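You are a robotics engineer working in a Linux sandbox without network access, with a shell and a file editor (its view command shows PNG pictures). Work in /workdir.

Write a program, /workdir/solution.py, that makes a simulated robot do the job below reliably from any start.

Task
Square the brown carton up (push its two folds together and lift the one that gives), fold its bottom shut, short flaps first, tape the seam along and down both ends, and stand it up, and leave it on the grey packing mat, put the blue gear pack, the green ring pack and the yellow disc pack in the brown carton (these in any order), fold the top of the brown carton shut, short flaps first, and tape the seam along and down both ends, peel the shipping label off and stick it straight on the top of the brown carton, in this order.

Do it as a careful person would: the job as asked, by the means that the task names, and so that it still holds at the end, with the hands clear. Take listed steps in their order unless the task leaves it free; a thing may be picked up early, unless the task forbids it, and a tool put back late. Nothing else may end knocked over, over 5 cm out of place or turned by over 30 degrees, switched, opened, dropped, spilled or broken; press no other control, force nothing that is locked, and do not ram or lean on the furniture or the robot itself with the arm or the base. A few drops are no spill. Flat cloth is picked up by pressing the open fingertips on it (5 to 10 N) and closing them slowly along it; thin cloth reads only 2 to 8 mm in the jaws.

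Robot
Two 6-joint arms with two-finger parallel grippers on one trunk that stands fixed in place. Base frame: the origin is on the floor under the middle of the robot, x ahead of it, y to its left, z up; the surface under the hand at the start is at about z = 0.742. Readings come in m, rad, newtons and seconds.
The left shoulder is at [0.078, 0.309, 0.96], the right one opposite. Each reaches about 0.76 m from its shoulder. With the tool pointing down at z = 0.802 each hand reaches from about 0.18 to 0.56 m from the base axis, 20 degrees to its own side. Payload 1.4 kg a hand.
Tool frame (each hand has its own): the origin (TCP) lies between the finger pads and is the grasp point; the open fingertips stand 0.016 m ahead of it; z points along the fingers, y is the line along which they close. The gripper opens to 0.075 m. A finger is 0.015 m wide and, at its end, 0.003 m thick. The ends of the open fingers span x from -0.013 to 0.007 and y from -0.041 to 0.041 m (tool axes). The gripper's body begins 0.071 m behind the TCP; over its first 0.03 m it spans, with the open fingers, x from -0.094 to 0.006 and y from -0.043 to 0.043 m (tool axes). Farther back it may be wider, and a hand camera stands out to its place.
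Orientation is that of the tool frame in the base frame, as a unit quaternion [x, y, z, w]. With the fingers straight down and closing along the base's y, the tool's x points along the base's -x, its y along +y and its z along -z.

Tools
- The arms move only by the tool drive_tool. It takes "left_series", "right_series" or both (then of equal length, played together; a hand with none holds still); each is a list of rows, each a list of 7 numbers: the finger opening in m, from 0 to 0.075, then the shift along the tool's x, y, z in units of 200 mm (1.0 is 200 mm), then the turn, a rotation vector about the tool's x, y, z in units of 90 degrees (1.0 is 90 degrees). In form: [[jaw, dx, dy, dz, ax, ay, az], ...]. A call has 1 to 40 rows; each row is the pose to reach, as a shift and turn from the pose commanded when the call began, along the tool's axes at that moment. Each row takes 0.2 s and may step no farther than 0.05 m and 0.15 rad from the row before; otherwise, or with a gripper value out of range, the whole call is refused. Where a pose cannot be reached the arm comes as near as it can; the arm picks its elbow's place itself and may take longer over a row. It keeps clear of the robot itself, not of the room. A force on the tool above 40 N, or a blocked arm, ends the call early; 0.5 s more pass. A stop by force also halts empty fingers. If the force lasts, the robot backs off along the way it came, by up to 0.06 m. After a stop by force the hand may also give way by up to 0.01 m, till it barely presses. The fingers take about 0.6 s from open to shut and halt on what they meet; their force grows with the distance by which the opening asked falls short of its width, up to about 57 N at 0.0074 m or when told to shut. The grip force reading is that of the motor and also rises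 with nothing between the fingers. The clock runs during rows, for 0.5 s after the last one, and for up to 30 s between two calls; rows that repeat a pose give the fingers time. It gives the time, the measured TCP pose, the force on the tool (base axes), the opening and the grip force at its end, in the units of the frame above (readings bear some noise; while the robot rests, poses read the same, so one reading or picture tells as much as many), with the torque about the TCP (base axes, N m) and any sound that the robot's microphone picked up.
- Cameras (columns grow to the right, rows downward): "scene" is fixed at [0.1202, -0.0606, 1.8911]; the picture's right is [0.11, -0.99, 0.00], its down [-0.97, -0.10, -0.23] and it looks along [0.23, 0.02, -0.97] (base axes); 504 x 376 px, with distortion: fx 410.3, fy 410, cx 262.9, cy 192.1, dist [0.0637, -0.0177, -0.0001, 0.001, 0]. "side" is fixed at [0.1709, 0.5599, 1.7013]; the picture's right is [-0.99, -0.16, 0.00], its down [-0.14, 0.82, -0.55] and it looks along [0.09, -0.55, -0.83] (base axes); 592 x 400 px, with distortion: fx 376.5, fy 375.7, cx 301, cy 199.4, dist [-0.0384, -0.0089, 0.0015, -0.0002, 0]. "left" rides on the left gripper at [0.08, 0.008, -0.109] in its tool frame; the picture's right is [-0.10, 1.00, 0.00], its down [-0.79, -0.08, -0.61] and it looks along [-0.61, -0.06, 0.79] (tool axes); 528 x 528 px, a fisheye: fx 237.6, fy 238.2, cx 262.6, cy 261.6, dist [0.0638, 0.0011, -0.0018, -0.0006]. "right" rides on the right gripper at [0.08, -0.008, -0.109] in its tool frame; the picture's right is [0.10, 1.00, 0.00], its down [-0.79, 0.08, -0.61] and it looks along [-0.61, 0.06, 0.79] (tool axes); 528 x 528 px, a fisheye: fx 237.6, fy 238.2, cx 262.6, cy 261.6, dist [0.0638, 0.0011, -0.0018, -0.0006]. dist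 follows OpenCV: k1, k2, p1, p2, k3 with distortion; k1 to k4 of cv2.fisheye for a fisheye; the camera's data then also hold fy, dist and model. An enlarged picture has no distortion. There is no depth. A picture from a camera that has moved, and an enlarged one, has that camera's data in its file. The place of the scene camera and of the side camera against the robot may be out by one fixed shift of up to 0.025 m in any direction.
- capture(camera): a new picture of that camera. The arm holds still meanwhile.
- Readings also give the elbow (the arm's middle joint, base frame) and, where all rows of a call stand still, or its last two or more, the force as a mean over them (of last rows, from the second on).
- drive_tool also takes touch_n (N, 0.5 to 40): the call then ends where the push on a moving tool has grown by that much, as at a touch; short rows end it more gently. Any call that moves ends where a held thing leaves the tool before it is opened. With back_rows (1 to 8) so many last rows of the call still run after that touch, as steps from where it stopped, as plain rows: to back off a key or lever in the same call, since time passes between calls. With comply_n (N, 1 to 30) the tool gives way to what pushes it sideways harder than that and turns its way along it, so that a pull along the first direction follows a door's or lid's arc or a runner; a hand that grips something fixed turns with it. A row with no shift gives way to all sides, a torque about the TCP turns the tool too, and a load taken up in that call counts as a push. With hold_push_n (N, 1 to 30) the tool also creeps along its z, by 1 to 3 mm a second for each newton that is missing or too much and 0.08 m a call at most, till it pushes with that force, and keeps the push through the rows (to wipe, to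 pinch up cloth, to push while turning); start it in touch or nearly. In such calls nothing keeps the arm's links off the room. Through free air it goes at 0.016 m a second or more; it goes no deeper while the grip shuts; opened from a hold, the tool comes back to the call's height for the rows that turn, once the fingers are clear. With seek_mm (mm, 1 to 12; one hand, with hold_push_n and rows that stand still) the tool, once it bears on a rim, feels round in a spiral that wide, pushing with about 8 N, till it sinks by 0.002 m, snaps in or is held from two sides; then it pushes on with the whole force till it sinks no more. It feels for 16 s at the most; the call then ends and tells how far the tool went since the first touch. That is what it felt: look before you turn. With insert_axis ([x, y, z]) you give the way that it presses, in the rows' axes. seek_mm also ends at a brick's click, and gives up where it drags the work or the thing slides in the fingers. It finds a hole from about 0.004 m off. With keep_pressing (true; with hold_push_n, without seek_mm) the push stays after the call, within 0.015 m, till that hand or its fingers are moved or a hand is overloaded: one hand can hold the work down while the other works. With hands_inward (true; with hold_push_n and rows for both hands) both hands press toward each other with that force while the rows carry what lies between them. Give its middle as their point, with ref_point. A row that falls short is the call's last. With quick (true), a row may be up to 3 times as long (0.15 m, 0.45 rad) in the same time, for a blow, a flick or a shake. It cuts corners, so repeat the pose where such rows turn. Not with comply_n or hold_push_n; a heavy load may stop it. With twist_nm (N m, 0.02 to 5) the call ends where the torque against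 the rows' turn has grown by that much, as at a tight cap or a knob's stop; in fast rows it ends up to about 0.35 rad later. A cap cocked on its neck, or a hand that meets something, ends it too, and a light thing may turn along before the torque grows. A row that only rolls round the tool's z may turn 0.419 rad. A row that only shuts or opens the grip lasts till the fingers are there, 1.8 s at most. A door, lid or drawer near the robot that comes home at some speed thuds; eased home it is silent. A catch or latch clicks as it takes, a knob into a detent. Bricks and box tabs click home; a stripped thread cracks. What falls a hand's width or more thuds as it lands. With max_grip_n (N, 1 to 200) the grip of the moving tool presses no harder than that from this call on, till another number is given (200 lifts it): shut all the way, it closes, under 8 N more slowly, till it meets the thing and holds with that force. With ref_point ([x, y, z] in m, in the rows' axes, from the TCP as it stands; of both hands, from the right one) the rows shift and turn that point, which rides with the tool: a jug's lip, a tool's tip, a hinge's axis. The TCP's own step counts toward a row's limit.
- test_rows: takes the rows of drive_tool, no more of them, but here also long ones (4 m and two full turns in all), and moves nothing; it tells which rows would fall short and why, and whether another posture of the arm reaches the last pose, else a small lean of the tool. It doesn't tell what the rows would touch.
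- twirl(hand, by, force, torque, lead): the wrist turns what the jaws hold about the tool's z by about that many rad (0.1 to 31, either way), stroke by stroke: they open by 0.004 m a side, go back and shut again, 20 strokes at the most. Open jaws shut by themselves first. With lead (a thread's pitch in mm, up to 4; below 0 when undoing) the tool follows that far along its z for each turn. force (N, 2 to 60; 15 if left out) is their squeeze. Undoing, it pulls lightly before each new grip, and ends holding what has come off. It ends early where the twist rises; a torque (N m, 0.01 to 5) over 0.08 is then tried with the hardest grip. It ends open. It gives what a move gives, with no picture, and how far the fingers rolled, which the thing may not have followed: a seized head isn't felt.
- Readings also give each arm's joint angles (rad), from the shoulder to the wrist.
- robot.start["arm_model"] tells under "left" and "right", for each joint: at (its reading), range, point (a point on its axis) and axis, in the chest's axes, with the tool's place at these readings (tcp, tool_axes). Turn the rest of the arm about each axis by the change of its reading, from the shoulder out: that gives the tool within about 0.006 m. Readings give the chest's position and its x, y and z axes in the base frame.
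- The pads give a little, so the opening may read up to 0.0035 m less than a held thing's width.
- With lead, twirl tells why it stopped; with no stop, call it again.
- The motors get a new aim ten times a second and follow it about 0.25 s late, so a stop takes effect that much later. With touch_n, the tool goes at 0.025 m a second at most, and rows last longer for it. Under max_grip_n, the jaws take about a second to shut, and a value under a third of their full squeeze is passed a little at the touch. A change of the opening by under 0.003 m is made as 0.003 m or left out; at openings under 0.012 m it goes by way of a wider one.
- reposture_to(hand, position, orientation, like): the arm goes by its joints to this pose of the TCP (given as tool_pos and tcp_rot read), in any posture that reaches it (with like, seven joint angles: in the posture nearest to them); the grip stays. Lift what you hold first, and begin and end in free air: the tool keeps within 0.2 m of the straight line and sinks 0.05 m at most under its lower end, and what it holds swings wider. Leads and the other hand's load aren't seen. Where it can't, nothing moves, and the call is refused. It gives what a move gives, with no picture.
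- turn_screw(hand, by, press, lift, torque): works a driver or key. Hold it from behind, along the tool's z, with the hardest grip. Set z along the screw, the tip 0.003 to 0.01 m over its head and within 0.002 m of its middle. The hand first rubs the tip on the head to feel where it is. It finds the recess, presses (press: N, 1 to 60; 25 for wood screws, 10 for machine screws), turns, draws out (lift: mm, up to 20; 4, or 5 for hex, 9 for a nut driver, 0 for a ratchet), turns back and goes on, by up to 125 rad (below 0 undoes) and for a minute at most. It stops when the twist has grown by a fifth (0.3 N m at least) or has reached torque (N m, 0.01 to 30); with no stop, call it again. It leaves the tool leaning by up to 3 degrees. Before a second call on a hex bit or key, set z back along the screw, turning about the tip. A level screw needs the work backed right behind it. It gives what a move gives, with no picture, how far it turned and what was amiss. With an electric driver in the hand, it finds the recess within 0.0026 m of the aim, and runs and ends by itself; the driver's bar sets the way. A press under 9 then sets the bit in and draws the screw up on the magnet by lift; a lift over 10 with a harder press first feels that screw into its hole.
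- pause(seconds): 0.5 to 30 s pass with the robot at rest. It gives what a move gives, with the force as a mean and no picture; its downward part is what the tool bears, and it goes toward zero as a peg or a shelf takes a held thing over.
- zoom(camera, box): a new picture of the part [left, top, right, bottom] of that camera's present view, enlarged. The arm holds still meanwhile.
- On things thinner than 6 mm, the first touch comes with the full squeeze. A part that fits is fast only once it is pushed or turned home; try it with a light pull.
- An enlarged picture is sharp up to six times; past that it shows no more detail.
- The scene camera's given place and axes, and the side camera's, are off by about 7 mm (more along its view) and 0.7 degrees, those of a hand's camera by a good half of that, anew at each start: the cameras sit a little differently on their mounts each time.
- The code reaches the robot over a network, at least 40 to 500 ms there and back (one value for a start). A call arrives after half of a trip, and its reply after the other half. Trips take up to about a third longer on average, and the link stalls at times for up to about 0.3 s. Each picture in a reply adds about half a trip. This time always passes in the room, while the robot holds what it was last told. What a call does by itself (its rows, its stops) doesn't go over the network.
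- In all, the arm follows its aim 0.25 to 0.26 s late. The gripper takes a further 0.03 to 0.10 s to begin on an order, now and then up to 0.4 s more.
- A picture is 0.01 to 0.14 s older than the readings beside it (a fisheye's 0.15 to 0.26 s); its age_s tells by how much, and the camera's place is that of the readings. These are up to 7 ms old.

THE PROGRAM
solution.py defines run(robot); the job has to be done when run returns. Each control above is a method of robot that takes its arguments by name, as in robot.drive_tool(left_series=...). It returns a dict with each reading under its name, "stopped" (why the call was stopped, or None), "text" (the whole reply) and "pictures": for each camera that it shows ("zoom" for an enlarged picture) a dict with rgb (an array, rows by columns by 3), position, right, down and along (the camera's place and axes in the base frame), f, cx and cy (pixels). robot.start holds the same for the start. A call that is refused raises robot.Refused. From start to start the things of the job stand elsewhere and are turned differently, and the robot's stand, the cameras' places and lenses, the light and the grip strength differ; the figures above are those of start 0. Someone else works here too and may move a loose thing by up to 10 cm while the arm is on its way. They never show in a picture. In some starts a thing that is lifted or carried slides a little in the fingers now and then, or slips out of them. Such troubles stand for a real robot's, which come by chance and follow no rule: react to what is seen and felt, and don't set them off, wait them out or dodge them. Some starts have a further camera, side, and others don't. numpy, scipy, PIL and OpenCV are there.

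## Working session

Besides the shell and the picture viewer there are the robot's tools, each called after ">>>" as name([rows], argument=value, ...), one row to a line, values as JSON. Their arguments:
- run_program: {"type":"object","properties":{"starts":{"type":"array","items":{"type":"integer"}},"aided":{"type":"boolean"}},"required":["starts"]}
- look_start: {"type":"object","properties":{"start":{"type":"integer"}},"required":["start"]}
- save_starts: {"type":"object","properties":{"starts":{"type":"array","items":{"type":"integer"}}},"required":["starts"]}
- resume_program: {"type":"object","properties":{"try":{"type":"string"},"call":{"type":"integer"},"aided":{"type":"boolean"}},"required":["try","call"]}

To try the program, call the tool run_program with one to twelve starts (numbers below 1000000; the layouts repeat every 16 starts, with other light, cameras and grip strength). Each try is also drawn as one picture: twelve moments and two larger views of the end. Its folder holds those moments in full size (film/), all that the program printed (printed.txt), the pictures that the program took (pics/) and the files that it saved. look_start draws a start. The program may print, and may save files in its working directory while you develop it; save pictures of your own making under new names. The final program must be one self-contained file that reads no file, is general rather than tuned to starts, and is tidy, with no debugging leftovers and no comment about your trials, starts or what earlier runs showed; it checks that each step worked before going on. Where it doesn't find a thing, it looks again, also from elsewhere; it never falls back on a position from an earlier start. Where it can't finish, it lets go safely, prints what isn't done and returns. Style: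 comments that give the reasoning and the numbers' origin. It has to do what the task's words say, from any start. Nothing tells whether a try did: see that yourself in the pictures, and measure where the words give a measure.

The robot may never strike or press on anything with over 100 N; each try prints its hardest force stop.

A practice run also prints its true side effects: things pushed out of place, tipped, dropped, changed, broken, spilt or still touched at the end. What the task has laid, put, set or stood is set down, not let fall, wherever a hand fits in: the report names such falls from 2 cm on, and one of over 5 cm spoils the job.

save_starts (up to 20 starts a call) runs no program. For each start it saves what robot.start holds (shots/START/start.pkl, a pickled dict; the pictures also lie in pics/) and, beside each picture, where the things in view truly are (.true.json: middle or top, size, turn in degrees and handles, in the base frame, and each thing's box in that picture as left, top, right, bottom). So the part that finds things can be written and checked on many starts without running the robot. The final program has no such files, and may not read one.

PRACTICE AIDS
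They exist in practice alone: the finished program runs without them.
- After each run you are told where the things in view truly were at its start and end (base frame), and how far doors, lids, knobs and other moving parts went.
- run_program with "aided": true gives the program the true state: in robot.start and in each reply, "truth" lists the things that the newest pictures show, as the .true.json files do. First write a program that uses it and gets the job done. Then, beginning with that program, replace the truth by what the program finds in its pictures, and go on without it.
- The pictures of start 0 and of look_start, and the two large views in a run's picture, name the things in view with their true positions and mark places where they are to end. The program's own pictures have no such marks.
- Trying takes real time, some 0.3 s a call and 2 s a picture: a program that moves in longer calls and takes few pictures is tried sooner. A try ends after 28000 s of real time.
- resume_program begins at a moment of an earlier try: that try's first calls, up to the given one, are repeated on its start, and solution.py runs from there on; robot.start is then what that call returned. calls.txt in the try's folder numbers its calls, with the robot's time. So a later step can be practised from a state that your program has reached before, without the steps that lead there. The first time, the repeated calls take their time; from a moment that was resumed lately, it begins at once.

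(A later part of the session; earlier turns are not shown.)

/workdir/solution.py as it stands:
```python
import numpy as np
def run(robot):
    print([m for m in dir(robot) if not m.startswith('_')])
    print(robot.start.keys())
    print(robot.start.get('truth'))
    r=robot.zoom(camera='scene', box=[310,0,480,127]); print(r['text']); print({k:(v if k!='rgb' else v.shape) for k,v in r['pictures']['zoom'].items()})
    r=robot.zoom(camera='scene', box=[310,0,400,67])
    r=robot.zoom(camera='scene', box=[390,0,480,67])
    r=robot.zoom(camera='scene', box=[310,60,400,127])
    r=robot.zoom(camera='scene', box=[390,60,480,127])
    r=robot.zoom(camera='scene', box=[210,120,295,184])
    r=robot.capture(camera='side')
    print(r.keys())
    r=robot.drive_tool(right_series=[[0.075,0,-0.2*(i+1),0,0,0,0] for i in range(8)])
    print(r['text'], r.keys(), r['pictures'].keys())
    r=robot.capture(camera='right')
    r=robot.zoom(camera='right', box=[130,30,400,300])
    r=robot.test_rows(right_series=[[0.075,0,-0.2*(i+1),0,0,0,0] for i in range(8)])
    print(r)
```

```bash
cd /workdir; ls -R runs/002_start1; cat runs/002_start1/calls.txt; cut -c1-1500 runs/002_start1/printed.txt
```

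```text
runs/002_start1:
calls.txt
film
film.png
pics
printed.txt
solution.py

runs/002_start1/film:
00_0s.png
01_0s.png
02_0s.png
03_0s.png
04_0s.png
05_0s.png
06_3s.png
07_3s.png
08_3s.png
09_3s.png
10_3s.png
11_3s.png

runs/002_start1/pics:
000_left.json
000_left.png
000_right.json
000_right.png
000_scene.json
000_scene.png
000_side.json
000_side.png
001_zoom.json
001_zoom.png
002_zoom.json
002_zoom.png
003_zoom.json
003_zoom.png
004_zoom.json
004_zoom.png
005_zoom.json
005_zoom.png
006_zoom.json
006_zoom.png
007_side.json
007_side.png
009_right.json
009_right.png
010_zoom.json
010_zoom.png
1 0.1 s zoom
2 0.2 s zoom
3 0.3 s zoom
4 0.4 s zoom
5 0.5 s zoom
6 0.7 s zoom
7 0.8 s capture
8 3.0 s drive_tool
9 3.1 s capture
10 3.2 s zoom
11 3.3 s test_rows
['Refused', 'start']
dict_keys(['stopped', 'text', 'time', 'left_tool_pos', 'left_tcp_rot', 'left_ft_force', 'left_ft_torque', 'left_finger_gap', 'left_gripper_force', 'left_joint angles', 'left_elbow', 'right_tool_pos', 'right_tcp_rot', 'right_ft_force', 'right_ft_torque', 'right_finger_gap', 'right_gripper_force', 'right_joint angles', 'right_elbow', 'chest position', 'chest axes', 'truth', 'pictures', 'arm_model'])
[{'name': 'brown carton', 'centre': [0.435, -0.225, 0.744], 'size': [0.22, 0.101, 0.004], 'yaw': -90.0, 'tilt': 0, 'foot_top_z': [0.742, 0.745]}, {'name': 'grey packing mat', 'top': [0.435, -0.3, 0.742], 'size': [0.42, 0.31], 'yaw': -90.0}, {'name': 'blue gear pack', 'centre': [0.414, 0.178, 0.754], 'size': [0.092, 0.048, 0.028], 'yaw': -4.0, 'tilt': 0, 'foot_top_z': [0.74, 0.768]}, {'name': 'brown carton inside', 'top': [0.39, -0.225, 0.82], 'size': [0.208, 0.138], 'yaw': -90.0}, {'name': 'green ring pack', 'centre': [0.258, 0.004, 0.755], 'size': [0.094, 0.048, 0.03], 'yaw': 6.0, 'tilt': 0, 'foot_top_z': [0.74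, 0.77]}, {'name': 'yellow disc pack', 'centre': [0.422, 0.077, 0.754], 'size': [0.05, 0.05, 0.028], 'yaw': 147.0, 'tilt': 0, 'foot_top_z': [0.74, 0.768]}, {'name': 'shipping label', 'centre': [0.531, 0.01, 0.815], 'size': [0.072, 0.046, 0.0], 'yaw': -90.0, 'tilt': 0, 'foot_top_z': [0.815, 0.816]}, {'name': 'brown carton left bottom flap', 'centre': [0.35, -0.19, 0.75], 'handles': [[0.32, -0.214, 0.751]], 'moves': 'turns', 'axis': [0.0, -1.0, 0.03], 'pivot': [0.388, -0.19, 0.75], 'now': 0.0, 'shut_open': [90.0, 0.0]}, {'name': 'brown carton front bottom flap', 'centre': [0.346, -0.225, 0.744], 'handles': [[0.316, -0.189, 0.744]], 'moves': 'turns', 'axis': [0.0, 1.0, 0.0], 'pivot': [0.384, -0.225, 0.744], 'now': 0.0, 'shut_open': [90.0, 0.0]}, {'name': 'brown carton left wall', 'centre': [0.435, -0.19, 0.75], 'moves': 'turns', 'axis': [-1.0, 0.0, 0.0], 'pivot': [0.435, 
2.99 times; it has an f, cx and cy of its own
{'position': array([0.0691, 0.0338, 1.8391]), 'right': array([-0.131 , -0.9914,  0.    ]), 'down': array([-0.9218,  0.1218, -0.3681]), 'along': array([ 0.3649, -0.0482, -0.9298]), 'f': 1359.0, 'cx': -137.0, 'cy': 568.2, 'age_s': 0.099, 'rgb': (376, 504, 3)}
dict_keys(['stopped', 'text', 'taken', 'truth', 'pictures'])
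time: 3.0
left_tool_pos: [0.2924, 0.4117, 0.9509]
left_tcp_rot: [-0.005, 1.0, 0.003, -0.013]
left_ft_force: [-0.1, 0.8, -0.5]
left_ft_torque: [0.01, -0.01, -0.02]
left_finger_gap: 0.075
left_gripper_force: 0.2
left_joint angles: [-0.379, 0.127, 0.0, 1.81, 1.227, 1.585, -0.367]
left_elbow: [0.1099, 0.3199, 1.2219]
right_tool_pos: [0.3441, -0.5301, 0.9533]
right_tcp_rot: [0.011, 1.0, -0.011, 0.018]
right_ft_force: [-3.4, 2.6, -1.1]
right_ft_torque: [0.0, -0.02, -0.07]
right_finger_gap: 0.075
right_gripper_force: 0.0
right_joint angles: [-0.616, 0.468, 0.0, 1.346, 1.286, 1.567, -0.593]
right_elbow: [0.1742, -0.38, 1.196]
right joints allow a turn about the tool's z of: [2.793, -1.396]
chest position: [0.0, -0.0001, 0.96]
chest axes: [[1.0, 0.0, 0.0], [0.0, 1.0, 0.0001], [0.0, -0.0001, 1.0]] dict_keys(['stopped', 'text', 'time', 'left_tool_pos', 'left_tcp_rot', 'left_ft_force', 'left_ft_torque', 'left_finger_gap', 'left_gripper_force', 'left_joint angles', 'left_elbow', 'right_tool_pos', 'right_tcp_rot', 'right_ft_force', 'right_ft_torque', 'right_finger_gap', 'right_gripper_force', 'right_joint angles', 'right_elbow', "right joints allow a turn about the tool's z of", 'chest position', 'chest axes', 'truth', 'pictures']) dict_keys([])
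{'stopped': None, 'text': 'right hand would fall short: row 3, 4, 5, 6, 7, 8 (row 3: joint 4 at its end (1 is at the shoulder); short by 0.02 m and 0.0 rad; no clear posture reaches the last pose from here)', 'right hand would fall short': 'row 3, 4, 5, 6, 7, 8 (row 3: joint 4 at its end (1 is at the shoulder); short by 0.02 m and 0.0 rad; no clear posture reaches the last pose from here)', 'truth': [{'name': 'brown carton', 'centre': [0.435, -0.225, 0.744], 'size': [0.22, 0.101, 0.004], 'yaw': -90.0, 'tilt': 0, 'foot_top_z': [0.742, 0.745]}, {'name': 'grey packing mat', 'top': [0.435, -0.3, 0.742], 'size': [0.42, 0.31], 'yaw': -90.0}, {'name': 'blue gear pack', 'centre': [0.414, 0.178, 0.754], 'size': [0.092, 0.048, 0.028], 'yaw': -4.0, 'tilt': 0, 'foot_top_z': [0.74, 0.768]}, {'name': 'brown carton inside', 'top': [0.39, -0.225, 0.82], 'size': [0.208, 0.138], 'yaw': -90.0}, {'name': 'green ring pack', 'centre': [0.258, 0.004, 0.755], 'size': [0.094, 0.048, 0.03], 'yaw': 6.0, 'tilt': 0, 'foot_top_z': [0.74, 0.77]}, {'name': 'yellow disc pack', 'centre': [0.422, 0.077, 0.754], 'size': [0.05, 0.05, 0.028], 'yaw': 147.0, 'tilt': 0, 'foot_top_z': [0.74, 0.768]}, {'name': 'shipping label', 'centre': [0.531, 0.01, 0.815], 'size': [0.072, 0.046, 0.0], 'yaw': -90.0, 'tilt': 0, 'foot_top_z': [0.815, 0.816]}, {'name': 'red tape gun', 'centre': [0.419, -0.641, 0.769], 'size': [0.307, 0.125, 0.058], 'yaw': 10.0, 'tilt': 0, 'foot_top_z': [0.74, 0.798], 'handles': [[0.33, -0.674, 0.769]]}
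```

```bash
cd /workdir; cat > mont.py <<'E'
import sys, cv2, numpy as np
# usage: mont.py out cols scale files...
out=sys.argv[1]; cols=int(sys.argv[2]); sc=float(sys.argv[3]); fs=sys.argv[4:]
ims=[cv2.imread(f) for f in fs]
ims=[cv2.resize(i,None,fx=sc,fy=sc,interpolation=cv2.INTER_AREA if sc<1 else cv2.INTER_CUBIC) for i in ims]
H=max(i.shape[0] for i in ims); W=max(i.shape[1] for i in ims)
rows=(len(ims)+cols-1)//cols
M=np.zeros((rows*H,cols*W,3),np.uint8)
for k,(i,f) in enumerate(zip(ims,fs)):
    r,c=divmod(k,cols); M[r*H:r*H+i.shape[0],c*W:c*W+i.shape[1]]=i
    cv2.putText(M,f.split('/')[-1][:-4],(c*W+3,r*H+14),0,0.5,(0,255,255),1)
cv2.imwrite(out,M)
E
cd runs/002_start1/pics; python3 /workdir/mont.py /workdir/tmp/a.png 3 1 002_zoom.png 003_zoom.png 006_zoom.png 004_zoom.png 005_zoom.png 001_zoom.png;  python3 /workdir/mont.py /workdir/tmp/b.png 2 1.3 009_right.png 010_zoom.png
```

```text
(no output)
```

View /workdir/tmp/a.png

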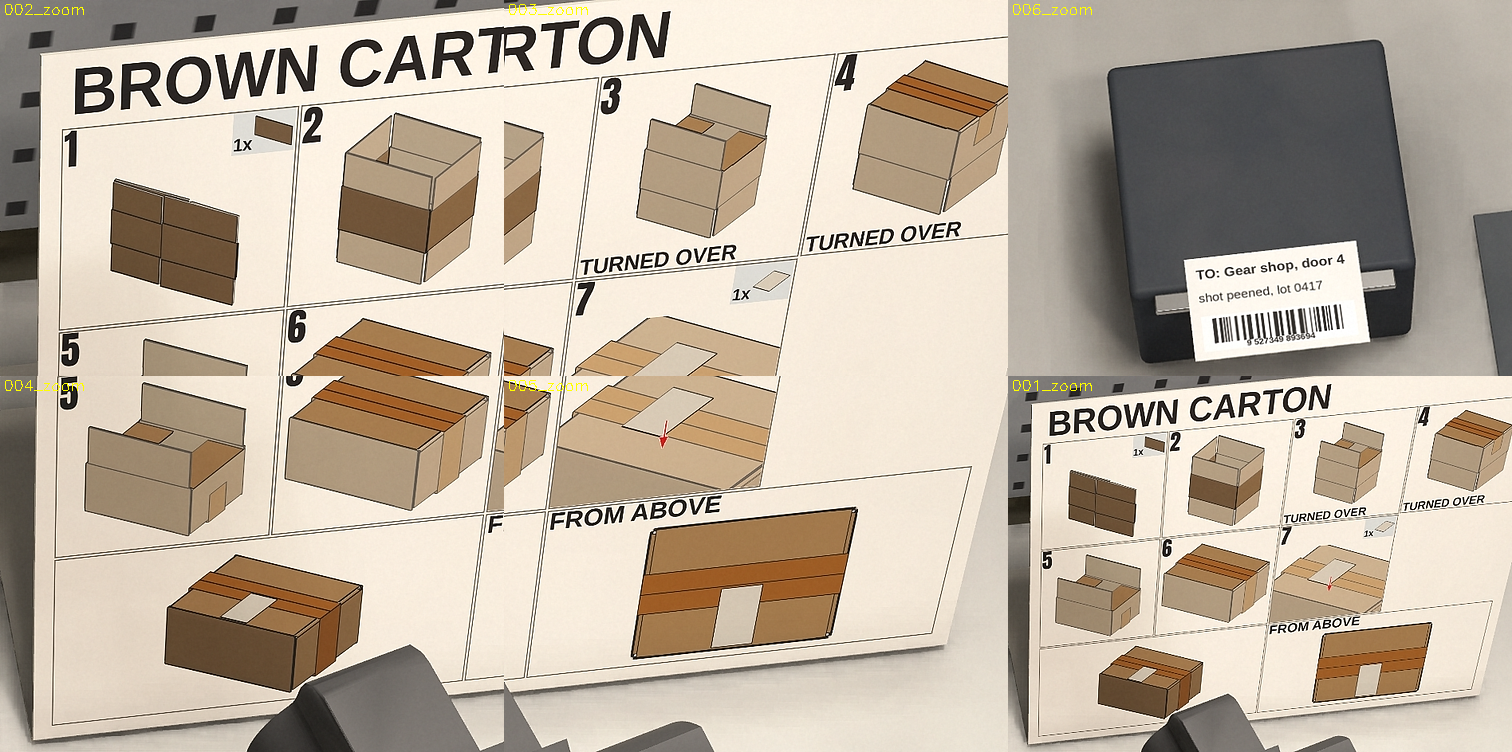

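View /workdir/tmp/b.png

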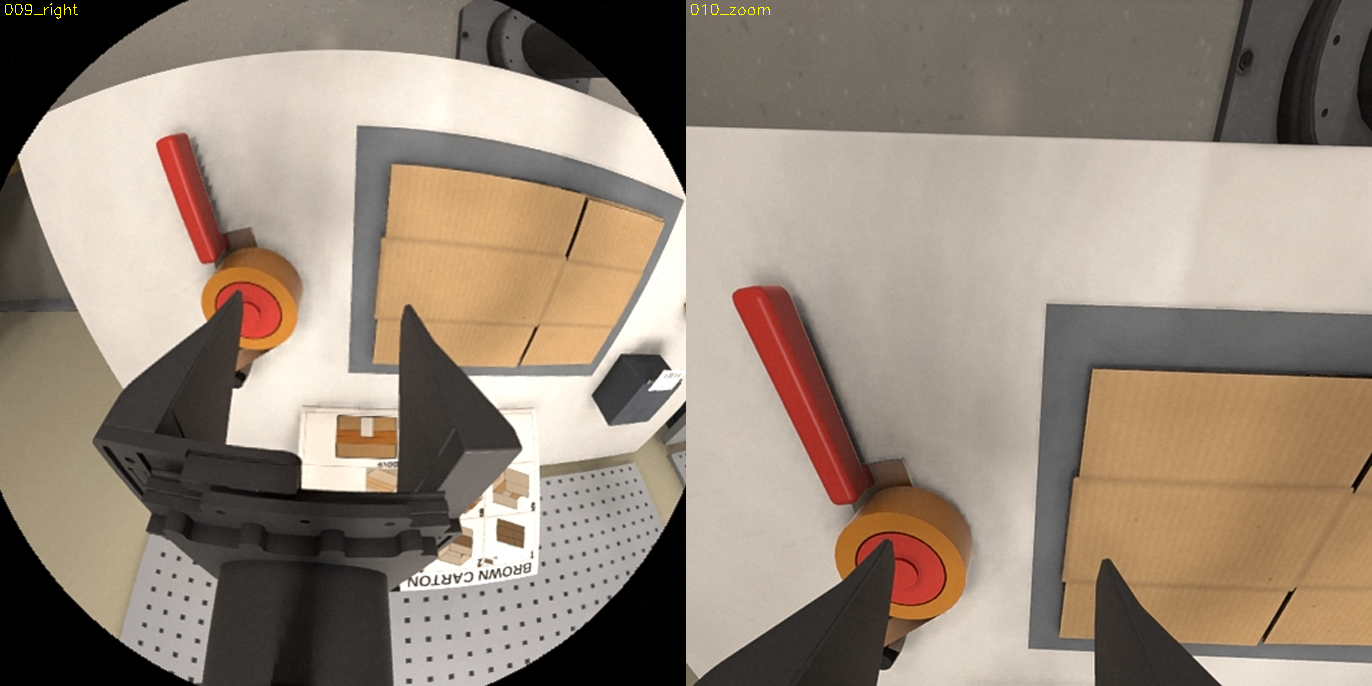

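View /workdir/runs/002_start1/film.png

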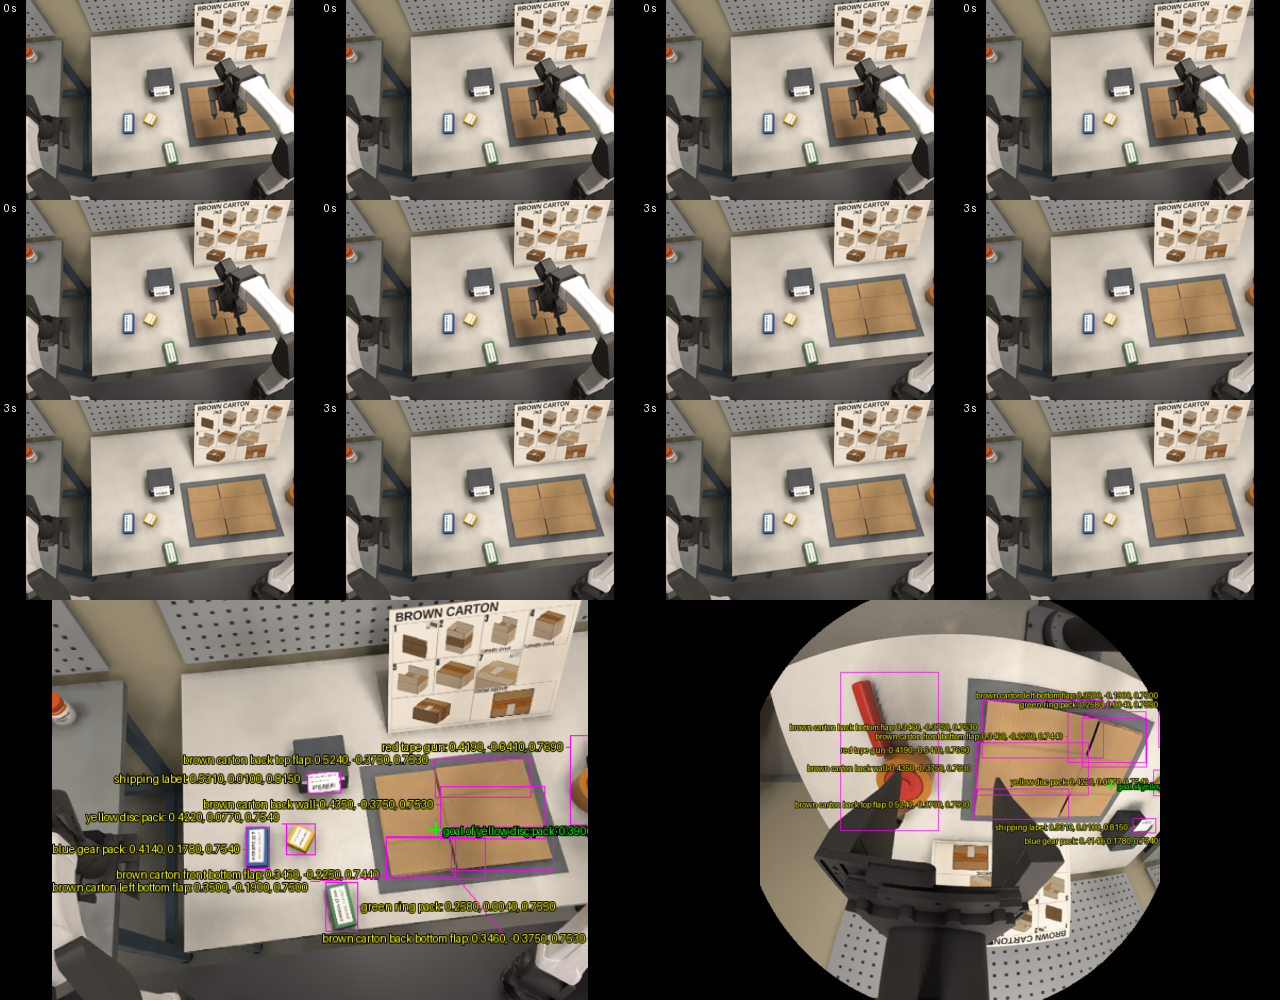

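```bash
cd /workdir; python3 - <<'E'
import pickle, numpy as np
from scipy.spatial.transform import Rotation as R
np.set_printoptions(precision=4,suppress=True)
for s in [0,1,5]:
  d=pickle.load(open(f'shots/{s}/start.pkl','rb'))
  for side in ['left','right']:
    m=d['arm_model'][side]
    at=np.array(m['at']);P=np.array(m['point']);A=np.array(m['axis']);tcp=np.array(m['tcp']);T=np.array(m['tool_axes'])
    q=np.array([0,0,0,np.pi/2,np.pi/2,np.pi/2,0])
    Rm=np.eye(3);t=np.zeros(3)
    print(side)
    for i in range(7):
        if i==2: continue
        p=Rm@P[i]+t;a=Rm@A[i]
        print(i,p,a)
        r=R.from_rotvec(a/np.linalg.norm(a)*(q[i]-at[i])).as_matrix()
        Rm=r@Rm;t=r@(t-p)+p
    print('tcp',Rm@tcp+t,(Rm@T.T).T)
E
```

```text
left
0 [ 0.06    0.3    -0.0409] [ 0.  0. -1.]
1 [0.08 0.3  0.  ] [0.0001 1.     0.    ]
3 [0.08  0.3   0.264] [ 0.0001  1.     -0.    ]
4 [0.325 0.3   0.324] [ 0.0001  1.     -0.    ]
5 [0.3645 0.3    0.25  ] [ 1.     -0.0001 -0.    ]
6 [0.325  0.3    0.2147] [ 0. -0.  1.]
tcp [0.281  0.3    0.0837] [[-1.  0. -0.]
 [ 0.  1. -0.]
 [-0.  0. -1.]]
right
0 [ 0.06   -0.3    -0.0409] [0. 0. 1.]
1 [ 0.08   -0.2999  0.    ] [0. 1. 0.]
3 [ 0.08  -0.3    0.264] [ 0.  1. -0.]
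4 [ 0.325 -0.3    0.324] [0. 1. 0.]
5 [ 0.3645 -0.3     0.25  ] [-1.      0.      0.0001]
6 [ 0.3249 -0.3     0.2147] [-0.0001 -0.0001 -1.    ]
tcp [ 0.281  -0.3     0.0837] [[-1.     -0.      0.0002]
 [-0.      1.     -0.0001]
 [-0.0001 -0.0001 -1.    ]]
left
0 [ 0.06    0.3    -0.0409] [ 0.  0. -1.]
1 [ 0.08  0.3  -0.  ] [-0.0001  1.      0.    ]
3 [0.08  0.3   0.264] [-0.0001  1.      0.    ]
4 [0.325 0.3   0.324] [-0.0001  1.     -0.    ]
5 [0.3645 0.3    0.25  ] [1.     0.0001 0.0001]
6 [0.325  0.3    0.2146] [-0.0001 -0.      1.    ]
tcp [0.281  0.3    0.0837] [[-1.     -0.0001 -0.0001]
 [-0.0001  1.     -0.0001]
 [ 0.0001  0.     -1.    ]]
right
0 [ 0.06   -0.3    -0.0409] [0. 0. 1.]
1 [ 0.08 -0.3  -0.  ] [0. 1. 0.]
3 [ 0.08   -0.2999  0.264 ] [0. 1. 0.]
4 [ 0.325 -0.3    0.324] [0. 1. 0.]
5 [ 0.3645 -0.3001  0.25  ] [-1.  0.  0.]
6 [ 0.3249 -0.3     0.2147] [-0. -0. -1.]
tcp [ 0.281  -0.3     0.0837] [[-1. -0. -0.]
 [ 0.  1. -0.]
 [-0. -0. -1.]]
left
0 [ 0.06    0.3    -0.0409] [ 0.  0. -1.]
1 [0.08 0.3  0.  ] [-0.  1.  0.]
3 [0.08   0.2999 0.264 ] [-0.  1. -0.]
4 [0.325 0.3   0.324] [-0.  1. -0.]
5 [0.3646 0.3    0.25  ] [ 1.      0.0001 -0.    ]
6 [0.325  0.3    0.2147] [0.0001 0.     1.    ]
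tcp [0.281  0.3    0.0837] [[-1.     -0.0001  0.    ]
 [-0.      1.     -0.    ]
 [-0.0001 -0.     -1.    ]]
right
0 [ 0.06   -0.3    -0.0409] [0. 0. 1.]
1 [ 0.08 -0.3  -0.  ] [-0.0001  1.      0.    ]
3 [ 0.08  -0.3    0.264] [-0.0001  1.     -0.    ]
4 [ 0.325 -0.3    0.324] [-0.0001  1.     -0.    ]
5 [ 0.3645 -0.2999  0.25  ] [-1.     -0.0001 -0.    ]
6 [ 0.325  -0.3     0.2147] [ 0.0001  0.0001 -1.    ]
tcp [ 0.281  -0.3     0.0837] [[-1.     -0.0001 -0.0001]
 [-0.0001  1.      0.    ]
 [ 0.0001  0.0001 -1.    ]]
```

```bash
cd /workdir; mkdir -p src; cat > src/kin.py <<'E'
import math
import numpy as np
import cv2
from scipy.spatial.transform import Rotation as Rot
np.set_printoptions(precision=4, suppress=True, linewidth=200)

X, Y, Z = np.eye(3)
def V(*a): return np.array(a, float)
def unit(v):
    v = np.asarray(v, float); return v / np.linalg.norm(v)
def rot(axis, deg): return Rot.from_rotvec(unit(axis) * math.radians(deg)).as_matrix()
def logR(R): return Rot.from_matrix(R).as_rotvec()
def expR(v): return Rot.from_rotvec(v).as_matrix()
def pose(p, R=np.eye(3)):
    T = np.eye(4); T[:3, :3] = R; T[:3, 3] = p; return T
def inv(T): return pose(-T[:3, :3].T @ T[:3, 3], T[:3, :3].T)
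def app(T, p): return np.asarray(p) @ T[:3, :3].T + T[:3, 3]
def shifted(T, d): return pose(T[:3, 3] + d, T[:3, :3])
def aim(z, x=None, y=None):
    z = unit(z)
    if x is not None:
        x = unit(x - z * (z @ x)); y = np.cross(z, x)
    else:
        y = unit(y - z * (z @ y)); x = np.cross(y, z)
    return np.column_stack([x, y, z])
def mix(A, B, s):
    return pose(A[:3, 3] * (1 - s) + B[:3, 3] * s, A[:3, :3] @ expR(s * logR(A[:3, :3].T @ B[:3, :3])))
DOWN = aim(-Z, x=-X)
BASE = {'left': V(0.06, 0.3, 0.96), 'right': V(0.06, -0.3, 0.96)}
SGN = {'left': -1, 'right': 1}
LO = V(-2.583, -1.536, 0.035, -1.536, 0.035, -2.059)
HI = V(3.019, 2.059, 3.054, 1.536, 3.107, 2.059)
def Ry(a):
    c, s = math.cos(a), math.sin(a); return np.array([[c, 0, s], [0, 1, 0], [-s, 0, c]])
def Rz(a):
    c, s = math.cos(a), math.sin(a); return np.array([[c, -s, 0], [s, c, 0], [0, 0, 1]])
def Rx(a):
    c, s = math.cos(a), math.sin(a); return np.array([[1, 0, 0], [0, c, -s], [0, s, c]])
def fk(side, q, links=False):
    s = SGN[side]; h = math.pi / 2
    R = Rz(s * q[0]); p1 = BASE[side] + R @ V(0.02, 0, 0)
    R = R @ Ry(q[1]); p2 = p1 + R @ V(0, 0, 0.264)
    R = R @ Ry(q[2] - h); p3 = p2 + R @ V(0.245, 0, 0.06)
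    R = R @ Ry(q[3] - h); p4 = p3 + R @ V(0, 0, -0.074)
    R = R @ Rx(-s * (q[4] - h)) @ Rz(-s * q[5])
    T = pose(p4 + R @ V(-0.044, 0, -0.1663), R @ DOWN)
    return (T, [p1, p2, p3, p4]) if links else T
def ik(side, T):
    """Elbow-up solution; returns (q, margin) with margin in rad to the nearest limit (negative: out of reach)."""
    s = SGN[side]; h = math.pi / 2
    R = T[:3, :3] @ DOWN.T
    w = T[:3, 3] - R @ V(-0.044, 0, -0.1663) - BASE[side]
    yaw = math.atan2(w[1], w[0])
    M = Rz(-yaw) @ R
    b = math.asin(np.clip(-M[1, 2], -1, 1)); a = math.atan2(M[0, 2], M[2, 2]); c = math.atan2(M[1, 0], M[1, 1])
    r = math.hypot(w[0], w[1]) - 0.02 + 0.074 * math.sin(a); z = w[2] + 0.074 * math.cos(a)
    l1, l2 = 0.264, math.hypot(0.245, 0.06); d = math.hypot(r, z)
    ce = (d * d - l1 * l1 - l2 * l2) / (2 * l1 * l2)
    e = math.acos(np.clip(ce, -1, 1))
    q1 = math.atan2(r, z) - math.atan2(l2 * math.sin(e), l1 + l2 * math.cos(e))
    q2 = e + math.atan2(0.06, 0.245)
    q = V(s * yaw, q1, q2, a - q1 - q2 + math.pi, h - s * b, -s * c)
    m = min((q - LO).min(), (HI - q).min(), (l1 + l2 - d) * 10)
    return q, m
E
python3 - <<'E'
import sys; sys.path.insert(0,'/workdir/src')
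from kin import *
import pickle
for s in [0,4,9]:
    d=pickle.load(open(f'/workdir/shots/{s}/start.pkl','rb'))
    for side in ['left','right']:
        q=np.delete(d[side+'_joint angles'],2); T=fk(side,q)
        print(T[:3,3],d[side+'_tool_pos'],Rot.from_matrix(T[:3,:3]).as_quat(),d[side+'_tcp_rot'],ik(side,T),q)
# reach table
for tilt in [0,15,30,45,60,75,90]:
    o=[]
    for z in [0.75,0.8,0.85,0.9,0.95,1.0,1.05,1.1]:
        ok=[r for r in np.arange(0.0,0.8,0.005) if ik('right',pose(V(0.06+r,-0.3,z),rot(Y,-tilt)@DOWN))[1]>0.03]
        o.append('%.2f-%.2f'%(min(ok),max(ok)) if ok else '   -     ')
    print(tilt,o)
E
```

```text
[0.2759 0.4394 0.95  ] [0.2762, 0.4396, 0.9503] [-0.0069  0.9998 -0.0046 -0.0165] [-0.007, 1.0, -0.004, -0.016] (array([-0.49 ,  0.126,  1.817,  1.232,  1.578, -0.476]), np.float64(0.3040000000000005)) [-0.49   0.126  1.817  1.232  1.578 -0.476]
[ 0.3243 -0.2242  0.9538] [0.3241, -0.224, 0.9535] [-0.0045  0.9999  0.0088  0.0029] [-0.004, 1.0, 0.009, 0.002] (array([0.234, 0.169, 1.745, 1.218, 1.555, 0.225]), np.float64(0.3179999999999994)) [0.234 0.169 1.745 1.218 1.555 0.225]
[0.3561 0.4788 0.9554] [0.3564, 0.4788, 0.9556] [-0.0071  0.9999  0.0123  0.0053] [-0.007, 1.0, 0.012, 0.006] (array([-0.478,  0.419,  1.412,  1.29 ,  1.588, -0.464]), np.float64(0.246)) [-0.478  0.419  1.412  1.29   1.588 -0.464]
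[ 0.3206 -0.2342  1.0042] [0.3208, -0.2343, 1.004] [-0.0045  1.      0.0024  0.007 ] [-0.004, 1.0, 0.003, 0.007] (array([0.213, 0.141, 1.576, 1.41 , 1.569, 0.204]), np.float64(0.1259999999999999)) [0.213 0.141 1.576 1.41  1.569 0.204]
[0.2549 0.4664 0.9918] [0.2549, 0.4661, 0.9917] [-0.0059  0.9999 -0.0005 -0.0162] [-0.006, 1.0, -0.001, -0.016] (array([-0.6  ,  0.098,  1.682,  1.389,  1.588, -0.588]), np.float64(0.14700000000000069)) [-0.6    0.098  1.682  1.389  1.588 -0.588]
[ 0.3042 -0.1358  0.9543] [0.3045, -0.1359, 0.9541] [-0.0045  0.9999  0.0101 -0.0001] [-0.004, 1.0, 0.01, 0.0] (array([0.51 , 0.223, 1.679, 1.23 , 1.553, 0.501]), np.float64(0.3059999999999998)) [0.51  0.223 1.679 1.23  1.553 0.501]
0 ['0.07-0.48', '0.03-0.48', '0.00-0.47', '0.00-0.45', '0.04-0.41', '0.11-0.34', '   -     ', '   -     ']
15 ['0.13-0.55', '0.08-0.55', '0.01-0.54', '0.02-0.52', '0.04-0.49', '0.07-0.46', '0.14-0.40', '   -     ']
30 ['0.20-0.61', '0.17-0.61', '0.07-0.60', '0.05-0.58', '0.05-0.57', '0.06-0.54', '0.09-0.50', '0.14-0.46']
45 ['0.26-0.67', '0.24-0.67', '0.14-0.66', '0.12-0.65', '0.09-0.64', '0.09-0.61', '0.09-0.58', '0.09-0.54']
60 ['0.33-0.71', '0.30-0.71', '0.29-0.71', '0.18-0.70', '0.16-0.70', '0.12-0.68', '0.12-0.66', '0.12-0.62']
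75 ['0.48-0.74', '0.43-0.75', '0.35-0.75', '0.33-0.75', '0.22-0.74', '0.20-0.73', '0.16-0.71', '0.15-0.69']
90 ['0.59-0.74', '0.57-0.76', '0.54-0.77', '0.48-0.77', '0.35-0.77', '0.30-0.77', '0.23-0.76', '0.19-0.73']
```

```bash
cd /workdir; cat > src/arm0.py <<'E'

SIDES = ('left', 'right')
class Bot:
    def __init__(s, robot):
        s.robot = robot; s.truth = {}
        s.take(robot.start)
        s.cmd = {h: s.T[h].copy() for h in SIDES}
        s.jaw = {h: min(0.075, s.gap[h]) for h in SIDES}
    def take(s, r):
        if 'left_tool_pos' in r:
            s.r = r
            s.T = {h: pose(r[h + '_tool_pos'], Rot.from_quat(r[h + '_tcp_rot']).as_matrix()) for h in SIDES}
            s.F = {h: np.array(r[h + '_ft_force']) for h in SIDES}
            s.M = {h: np.array(r[h + '_ft_torque']) for h in SIDES}
            s.q = {h: np.delete(r[h + '_joint angles'], 2) for h in SIDES}
            s.gap = {h: r[h + '_finger_gap'] for h in SIDES}
        for t in r.get('truth') or []:
            s.truth[t['name']] = t
        return r
    def sync(s, *hs):
        for h in hs or SIDES: s.cmd[h] = s.T[h].copy()
    def go(s, left=None, right=None, step=0.03, turn=0.12, hold=0, jl=None, jr=None, quiet=False, tag='', **kw):
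        way = {h: (w if isinstance(w, list) else [w]) for h, w in (('left', left), ('right', right)) if w is not None}
        for h, j in (('left', jl), ('right', jr)):
            if j is not None:
                s.jaw[h] = j
        n = max([len(w) for w in way.values()] or [1])
        for h, j in (('left', jl), ('right', jr)):
            if j is not None and h not in way: way[h] = [s.cmd[h]] * n
        seq = {h: [] for h in way}; cur = {h: s.cmd[h] for h in way}
        for i in range(n):
            k = 1
            for h in way:
                A, B = cur[h], way[h][i]
                k = max(k, math.ceil(np.linalg.norm(B[:3, 3] - A[:3, 3]) / step - 1e-6), math.ceil(np.linalg.norm(logR(A[:3, :3].T @ B[:3, :3])) / turn - 1e-6))
            for h in way:
                seq[h] += [mix(cur[h], way[h][i], (j + 1) / k) for j in range(k)]; cur[h] = way[h][i]
        for h in way: seq[h] += [cur[h]] * hold
        N = len(next(iter(seq.values())))
        for h in way:
            ms = [ik(h, T)[1] for T in seq[h]]
            if min(ms) < 0: print('  !! reach', h, int(np.argmin(ms)), '/', N, round(min(ms), 3), ik(h, seq[h][int(np.argmin(ms))])[0])
        for a in range(0, N, 40):
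            args = {}
            for h in way:
                Ci = inv(s.cmd[h]); rows = []
                for T in seq[h][a:a + 40]:
                    D = Ci @ T
                    rows.append([float(s.jaw[h])] + (D[:3, 3] / 0.2).tolist() + (logR(D[:3, :3]) / (math.pi / 2)).tolist())
                args[h + '_series'] = rows
            r = s.take(s.robot.drive_tool(**args, **kw))
            for h in way: s.cmd[h] = seq[h][a:a + 40][-1]
            if r['stopped']:
                print('  STOP', r['stopped'])
                for h in way: s.sync(h)
                break
        if not quiet:
            extra = [l for l in r['text'].split('\n') if not l.startswith(('time', 'left_', 'right_', 'chest', 'left joints', 'right joints'))]
            for h in way:
                print('t%.1f' % r['time'], tag, h[0], 'p', s.T[h][:3, 3], 'err', ((s.T[h][:3, 3] - s.cmd[h][:3, 3]) * 1000).round(1), np.degrees(logR(s.T[h][:3, :3] @ s.cmd[h][:3, :3].T)).round(1), 'F', s.F[h], 'M', s.M[h], 'gap', s.gap[h], extra or '')
        return r
    def cap(s, cam):
        return s.take(s.robot.capture(camera=cam))['pictures'][cam]
    def zoom(s, cam, box):
        return s.take(s.robot.zoom(camera=cam, box=[int(b) for b in box]))['pictures']['zoom']
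    def zoom_at(s, cam, p, size):
        pic = s.pics[cam]; u = project(pic, p); d = np.linalg.norm(p - pic['position']); w = pic['f'] * size / d / 2
        H, W = pic['rgb'].shape[:2]; w = max(w, W / 12); h = w * H / W
        cx = np.clip(u[0], w, W - w); cy = np.clip(u[1], h, H - h)
        return s.zoom(cam, [cx - w, cy - h, cx + w, cy + h])
    def show(s, *keys):
        for n, t in s.truth.items():
            if any(k in n for k in keys):
                print('   ', n, {k: v for k, v in t.items() if k not in ('name', 'box', 'moves', 'shut_open')})
    def angles(s):
        print('    ang', {n.replace('brown carton ', '').replace(' flap', '').replace('bottom', 'b').replace('top', 't'): t['now'] for n, t in sorted(s.truth.items()) if 'now' in t})

def project(pic, P):
    P = np.asarray(P, float); Q = (P - pic['position']) @ np.array([pic['right'], pic['down'], pic['along']]).T
    x, y, z = Q[..., 0], Q[..., 1], Q[..., 2]; k = pic.get('dist'); fy = pic.get('fy', pic['f'])
    if pic.get('model') == 'fisheye':
        r = np.hypot(x, y) + 1e-12; t = np.arctan2(r, z); t2 = t * t
        d = t * (1 + t2 * (k[0] + t2 * (k[1] + t2 * (k[2] + t2 * k[3])))) / r
        u, v = x * d, y * d
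    else:
        u, v = x / z, y / z
        if k is not None:
            r2 = u * u + v * v; g = 1 + r2 * (k[0] + r2 * (k[1] + r2 * k[4]))
            u, v = u * g + 2 * k[2] * u * v + k[3] * (r2 + 2 * u * u), v * g + k[2] * (r2 + 2 * v * v) + 2 * k[3] * u * v
    return np.stack([pic['cx'] + pic['f'] * u, pic['cy'] + fy * v], -1)
E
cat > mk.sh <<'E'
#!/bin/bash
# mk.sh exp.py -> solution.py from the library and an experiment
cat /workdir/src/kin.py /workdir/src/arm0.py "$@" > /workdir/solution.py; python3 -m py_compile /workdir/solution.py
E
chmod +x mk.sh; mkdir -p exp; cat > exp/e1.py <<'E'

def run(robot):
    b = Bot(robot); b.pics = robot.start['pictures']
    g = np.array(b.truth['red tape gun']['centre'])
    b.go(right=pose(V(0.3,-0.2,0.97), DOWN))
    b.zoom_at('scene', g+V(0.08,0.03,0), 0.2)
    b.zoom_at('scene', g, 0.45)
    b.zoom_at('side', g+V(0.08,0.03,0), 0.2)
    for p, R in [(V(0.42,-0.55,0.86), rot(Z,-30)@DOWN), (V(0.45,-0.50,0.83), rot(Z,-30)@rot(Y,-10)@DOWN), (V(0.45,-0.45,0.80), rot(Z,-80)@rot(Y,-30)@DOWN), (V(0.45,-0.66,0.80), rot(Z,10)@rot(Y,-20)@DOWN)]:
        b.go(right=[shifted(b.cmd['right'], V(0,0,0.93-b.cmd['right'][2,3])), pose(V(p[0],p[1],0.92),R), pose(p,R)])
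        b.pics['right'] = b.cap('right')
        b.zoom_at('right', g+V(0.11,0.03,0), 0.13)
    b.show('gun')
E
./mk.sh exp/e1.py
```

```text
(no output)
```

>>> run_program(starts=[0], aided=true)

```text
start 0: the program ran to its end; ended at 17 s after 16 calls; force stops 0; side effects: none; picture: runs/003_start0/film.png
truly, at the start (base frame, m): brown carton middle [0.372, -0.163, 0.744], turned -104.0 degrees; grey packing mat top [0.385, -0.25, 0.742], turned -90.0 degrees; blue gear pack middle [0.348, 0.047, 0.754], turned -89.0 degrees; brown carton inside top [0.328, -0.152, 0.82], turned -104.0 degrees; green ring pack middle [0.223, 0.098, 0.755], turned -176.0 degrees; yellow disc pack middle [0.422, 0.076, 0.754], turned -21.0 degrees; shipping label middle [0.505, 0.128, 0.815], turned -121.0 degrees; brown carton back wall middle [0.335, -0.309, 0.753], turned to 178.0 degrees (shut 90.0, open 0.0); brown carton back bottom flap middle [0.249, -0.287, 0.753], turned to 0.0 degrees (shut 90.0, open 0.0); brown carton front bottom flap middle [0.285, -0.141, 0.744], turned to 0.0 degrees (shut 90.0, open 0.0); brown carton left wall middle [0.38, -0.129, 0.75], turned to 2.0 degrees (shut 90.0, open 0.0); brown carton left bottom flap middle [0.298, -0.108, 0.75], turned to 0.0 degrees (shut 90.0, open 0.0); brown carton back top flap middle [0.421, -0.33, 0.753], turned to 0.0 degrees (shut 90.0, open 0.0); brown carton front top flap middle [0.458, -0.185, 0.744], turned to 0.0 degrees (shut 90.0, open 0.0); brown carton left top flap middle [0.463, -0.15, 0.75], turned to 0.0 degrees (shut 90.0, open 0.0); red tape gun middle [0.369, -0.591, 0.769], turned 10.0 degrees
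truly, at the end (base frame, m): brown carton middle [0.372, -0.163, 0.744], turned -104.0 degrees; grey packing mat top [0.385, -0.25, 0.742], turned -90.0 degrees; blue gear pack middle [0.348, 0.047, 0.754], turned -89.0 degrees; brown carton inside top [0.328, -0.152, 0.82], turned -104.0 degrees; green ring pack middle [0.223, 0.098, 0.755], turned -176.0 degrees; yellow disc pack middle [0.422, 0.076, 0.754], turned -21.0 degrees; shipping label middle [0.505, 0.128, 0.815], turned -121.0 degrees; red tape gun middle [0.369, -0.591, 0.769], turned 10.0 degrees; marker pen middle [0.675, -0.77, 0.749], turned -62.0 degrees; brown carton right top flap middle [0.408, -0.364, 0.746], turned to -0.0 degrees (shut 90.0, open 0.0); brown carton back top flap middle [0.421, -0.33, 0.753], turned to 0.0 degrees (shut 90.0, open 0.0); brown carton right wall middle [0.326, -0.343, 0.746], turned to 2.0 degrees (shut 90.0, open 0.0); leaflet middle [0.708, -0.368, 0.873], turned -96.0 degrees; brown carton back wall middle [0.335, -0.309, 0.753], turned to 178.0 degrees (shut 90.0, open 0.0); brown carton right bottom flap middle [0.244, -0.322, 0.746], turned to -0.0 degrees (shut 90.0, open 0.0); brown carton back bottom flap middle [0.249, -0.287, 0.753], turned to 0.0 degrees (shut 90.0, open 0.0)
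truly, parts that move: brown carton back wall turns from 90 (shut) to 0 (open) degrees: 178 at the start, 178 to 178 on the way, 178 at the end; brown carton back bottom flap turns from 90 (shut) to 0 (open) degrees: 0 at the start, 0 to 0 on the way, 0 at the end; brown carton front bottom flap turns from 90 (shut) to 0 (open) degrees: 0 at the start, 0 to 0 on the way, 0 at the end; brown carton left wall turns from 90 (shut) to 0 (open) degrees: 2 at the start, 2 to 2 on the way, 2 at the end; brown carton left bottom flap turns from 90 (shut) to 0 (open) degrees: 0 at the start, 0 to 0 on the way, 0 at the end; brown carton back top flap turns from 90 (shut) to 0 (open) degrees: 0 at the start, 0 to 0 on the way, 0 at the end; brown carton front top flap turns from 90 (shut) to 0 (open) degrees: 0 at the start, 0 to 0 on the way, 0 at the end; brown carton left top flap turns from 90 (shut) to 0 (open) degrees: 0 at the start, 0 to 0 on the way, 0 at the end
t1.0  r p [ 0.3052 -0.1977  0.9643] err [ 5.2  2.3 -5.7] [0.8 0.6 1.3] F [ 2.   0.2 -0.3] M [ 0.1  -0.02  0.04] gap 0.0751 
t5.4  r p [ 0.4185 -0.545   0.868 ] err [-1.5  5.   8. ] [ 0.8  0.8 -0.5] F [ 2.1 -1.7  2. ] M [0.06 0.04 0.  ] gap 0.0751 
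  !! reach right 2 / 8 -0.036 [-0.5994  0.9663  0.6035  1.5718  1.5708 -0.0758]
t7.8  r p [ 0.4505 -0.4975  0.8448] err [ 0.5  2.5 14.8] [ 0.5 -0.4  1.1] F [ 0.2 -0.3  1.2] M [0.06 0.02 0.03] gap 0.0751 
t11.9  r p [ 0.4458 -0.4484  0.8076] err [-4.2  1.6  7.6] [0.9 1.  0.8] F [0.1 0.8 1.6] M [0.02 0.03 0.05] gap 0.0751 
  !! reach right 18 / 23 -0.107 [-0.7691  1.1739  0.2402  1.517   1.2902 -0.9138]
t16.5  r p [ 0.455  -0.6573  0.9305] err [  5.    2.7 130.5] [-2.9 -2.1 -5.1] F [-1.8  3.1 -0.5] M [-0.02 -0.06 -0.06] gap 0.0751 ["right hand out of reach, approached as far as the arm can: row 19 (row 19: the arm can't take that pose from this posture; short by 0.009 m and 0.07 rad)"]
    red tape gun {'centre': [0.369, -0.591, 0.769], 'size': [0.307, 0.125, 0.058], 'yaw': 10.0, 'tilt': 0, 'foot_top_z': [0.74, 0.798], 'handles': [[0.28, -0.624, 0.769]]}
```

```bash
cd /workdir/runs/003_start0/pics; ls *.png; python3 /workdir/mont.py /workdir/tmp/a.png 3 1 $(ls *zoom.png) 006_right.png 009_right.png
```

```text
000_left.png
000_right.png
000_scene.png
000_side.png
002_zoom.png
003_zoom.png
004_zoom.png
007_right.png
008_zoom.png
010_right.png
011_zoom.png
014_right.png
015_zoom.png
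017_right.png
018_zoom.png[ WARN:0@0.049] global loadsave.cpp:275 findDecoder imread_('006_right.png'): can't open/read file: check file path/integrity
[ WARN:0@0.049] global loadsave.cpp:275 findDecoder imread_('009_right.png'): can't open/read file: check file path/integrity
Traceback (most recent call last):
  File "/workdir/mont.py", line 5, in <module>
    ims=[cv2.resize(i,None,fx=sc,fy=sc,interpolation=cv2.INTER_AREA if sc<1 else cv2.INTER_CUBIC) for i in ims]
         ~~~~~~~~~~^^^^^^^^^^^^^^^^^^^^^^^^^^^^^^^^^^^^^^^^^^^^^^^^^^^^^^^^^^^^^^^^^^^^^^^^^^^^^^
cv2.error: OpenCV(4.12.0) /io/opencv/modules/imgproc/src/resize.cpp:4208: error: (-215:Assertion failed) !ssize.empty() in function 'resize'
```

View /workdir/tmp/a.png

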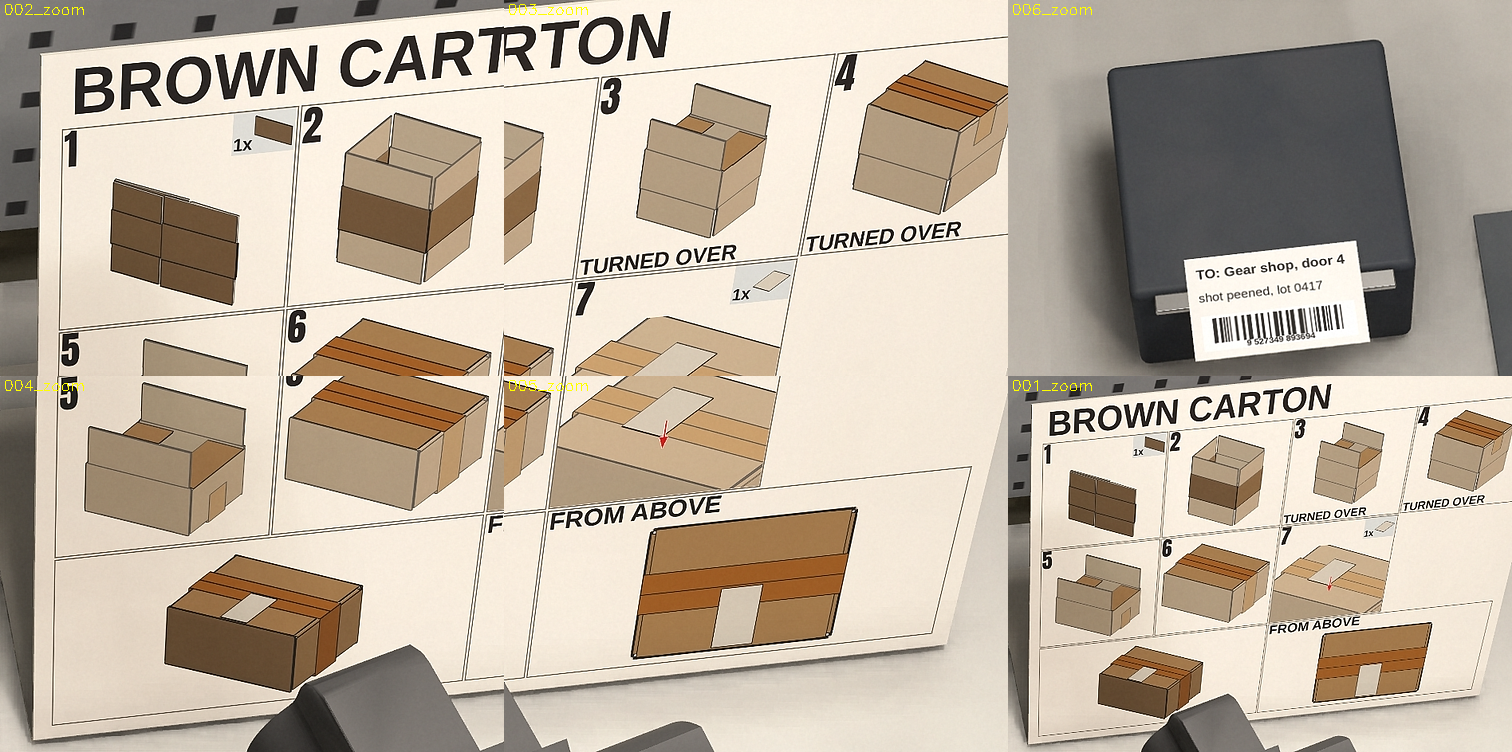

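```bash
cd /workdir/runs/003_start0/pics; python3 /workdir/mont.py /workdir/tmp/a.png 3 1 002_zoom.png 003_zoom.png 008_zoom.png 011_zoom.png 015_zoom.png 018_zoom.png
```

```text
(no output)
```

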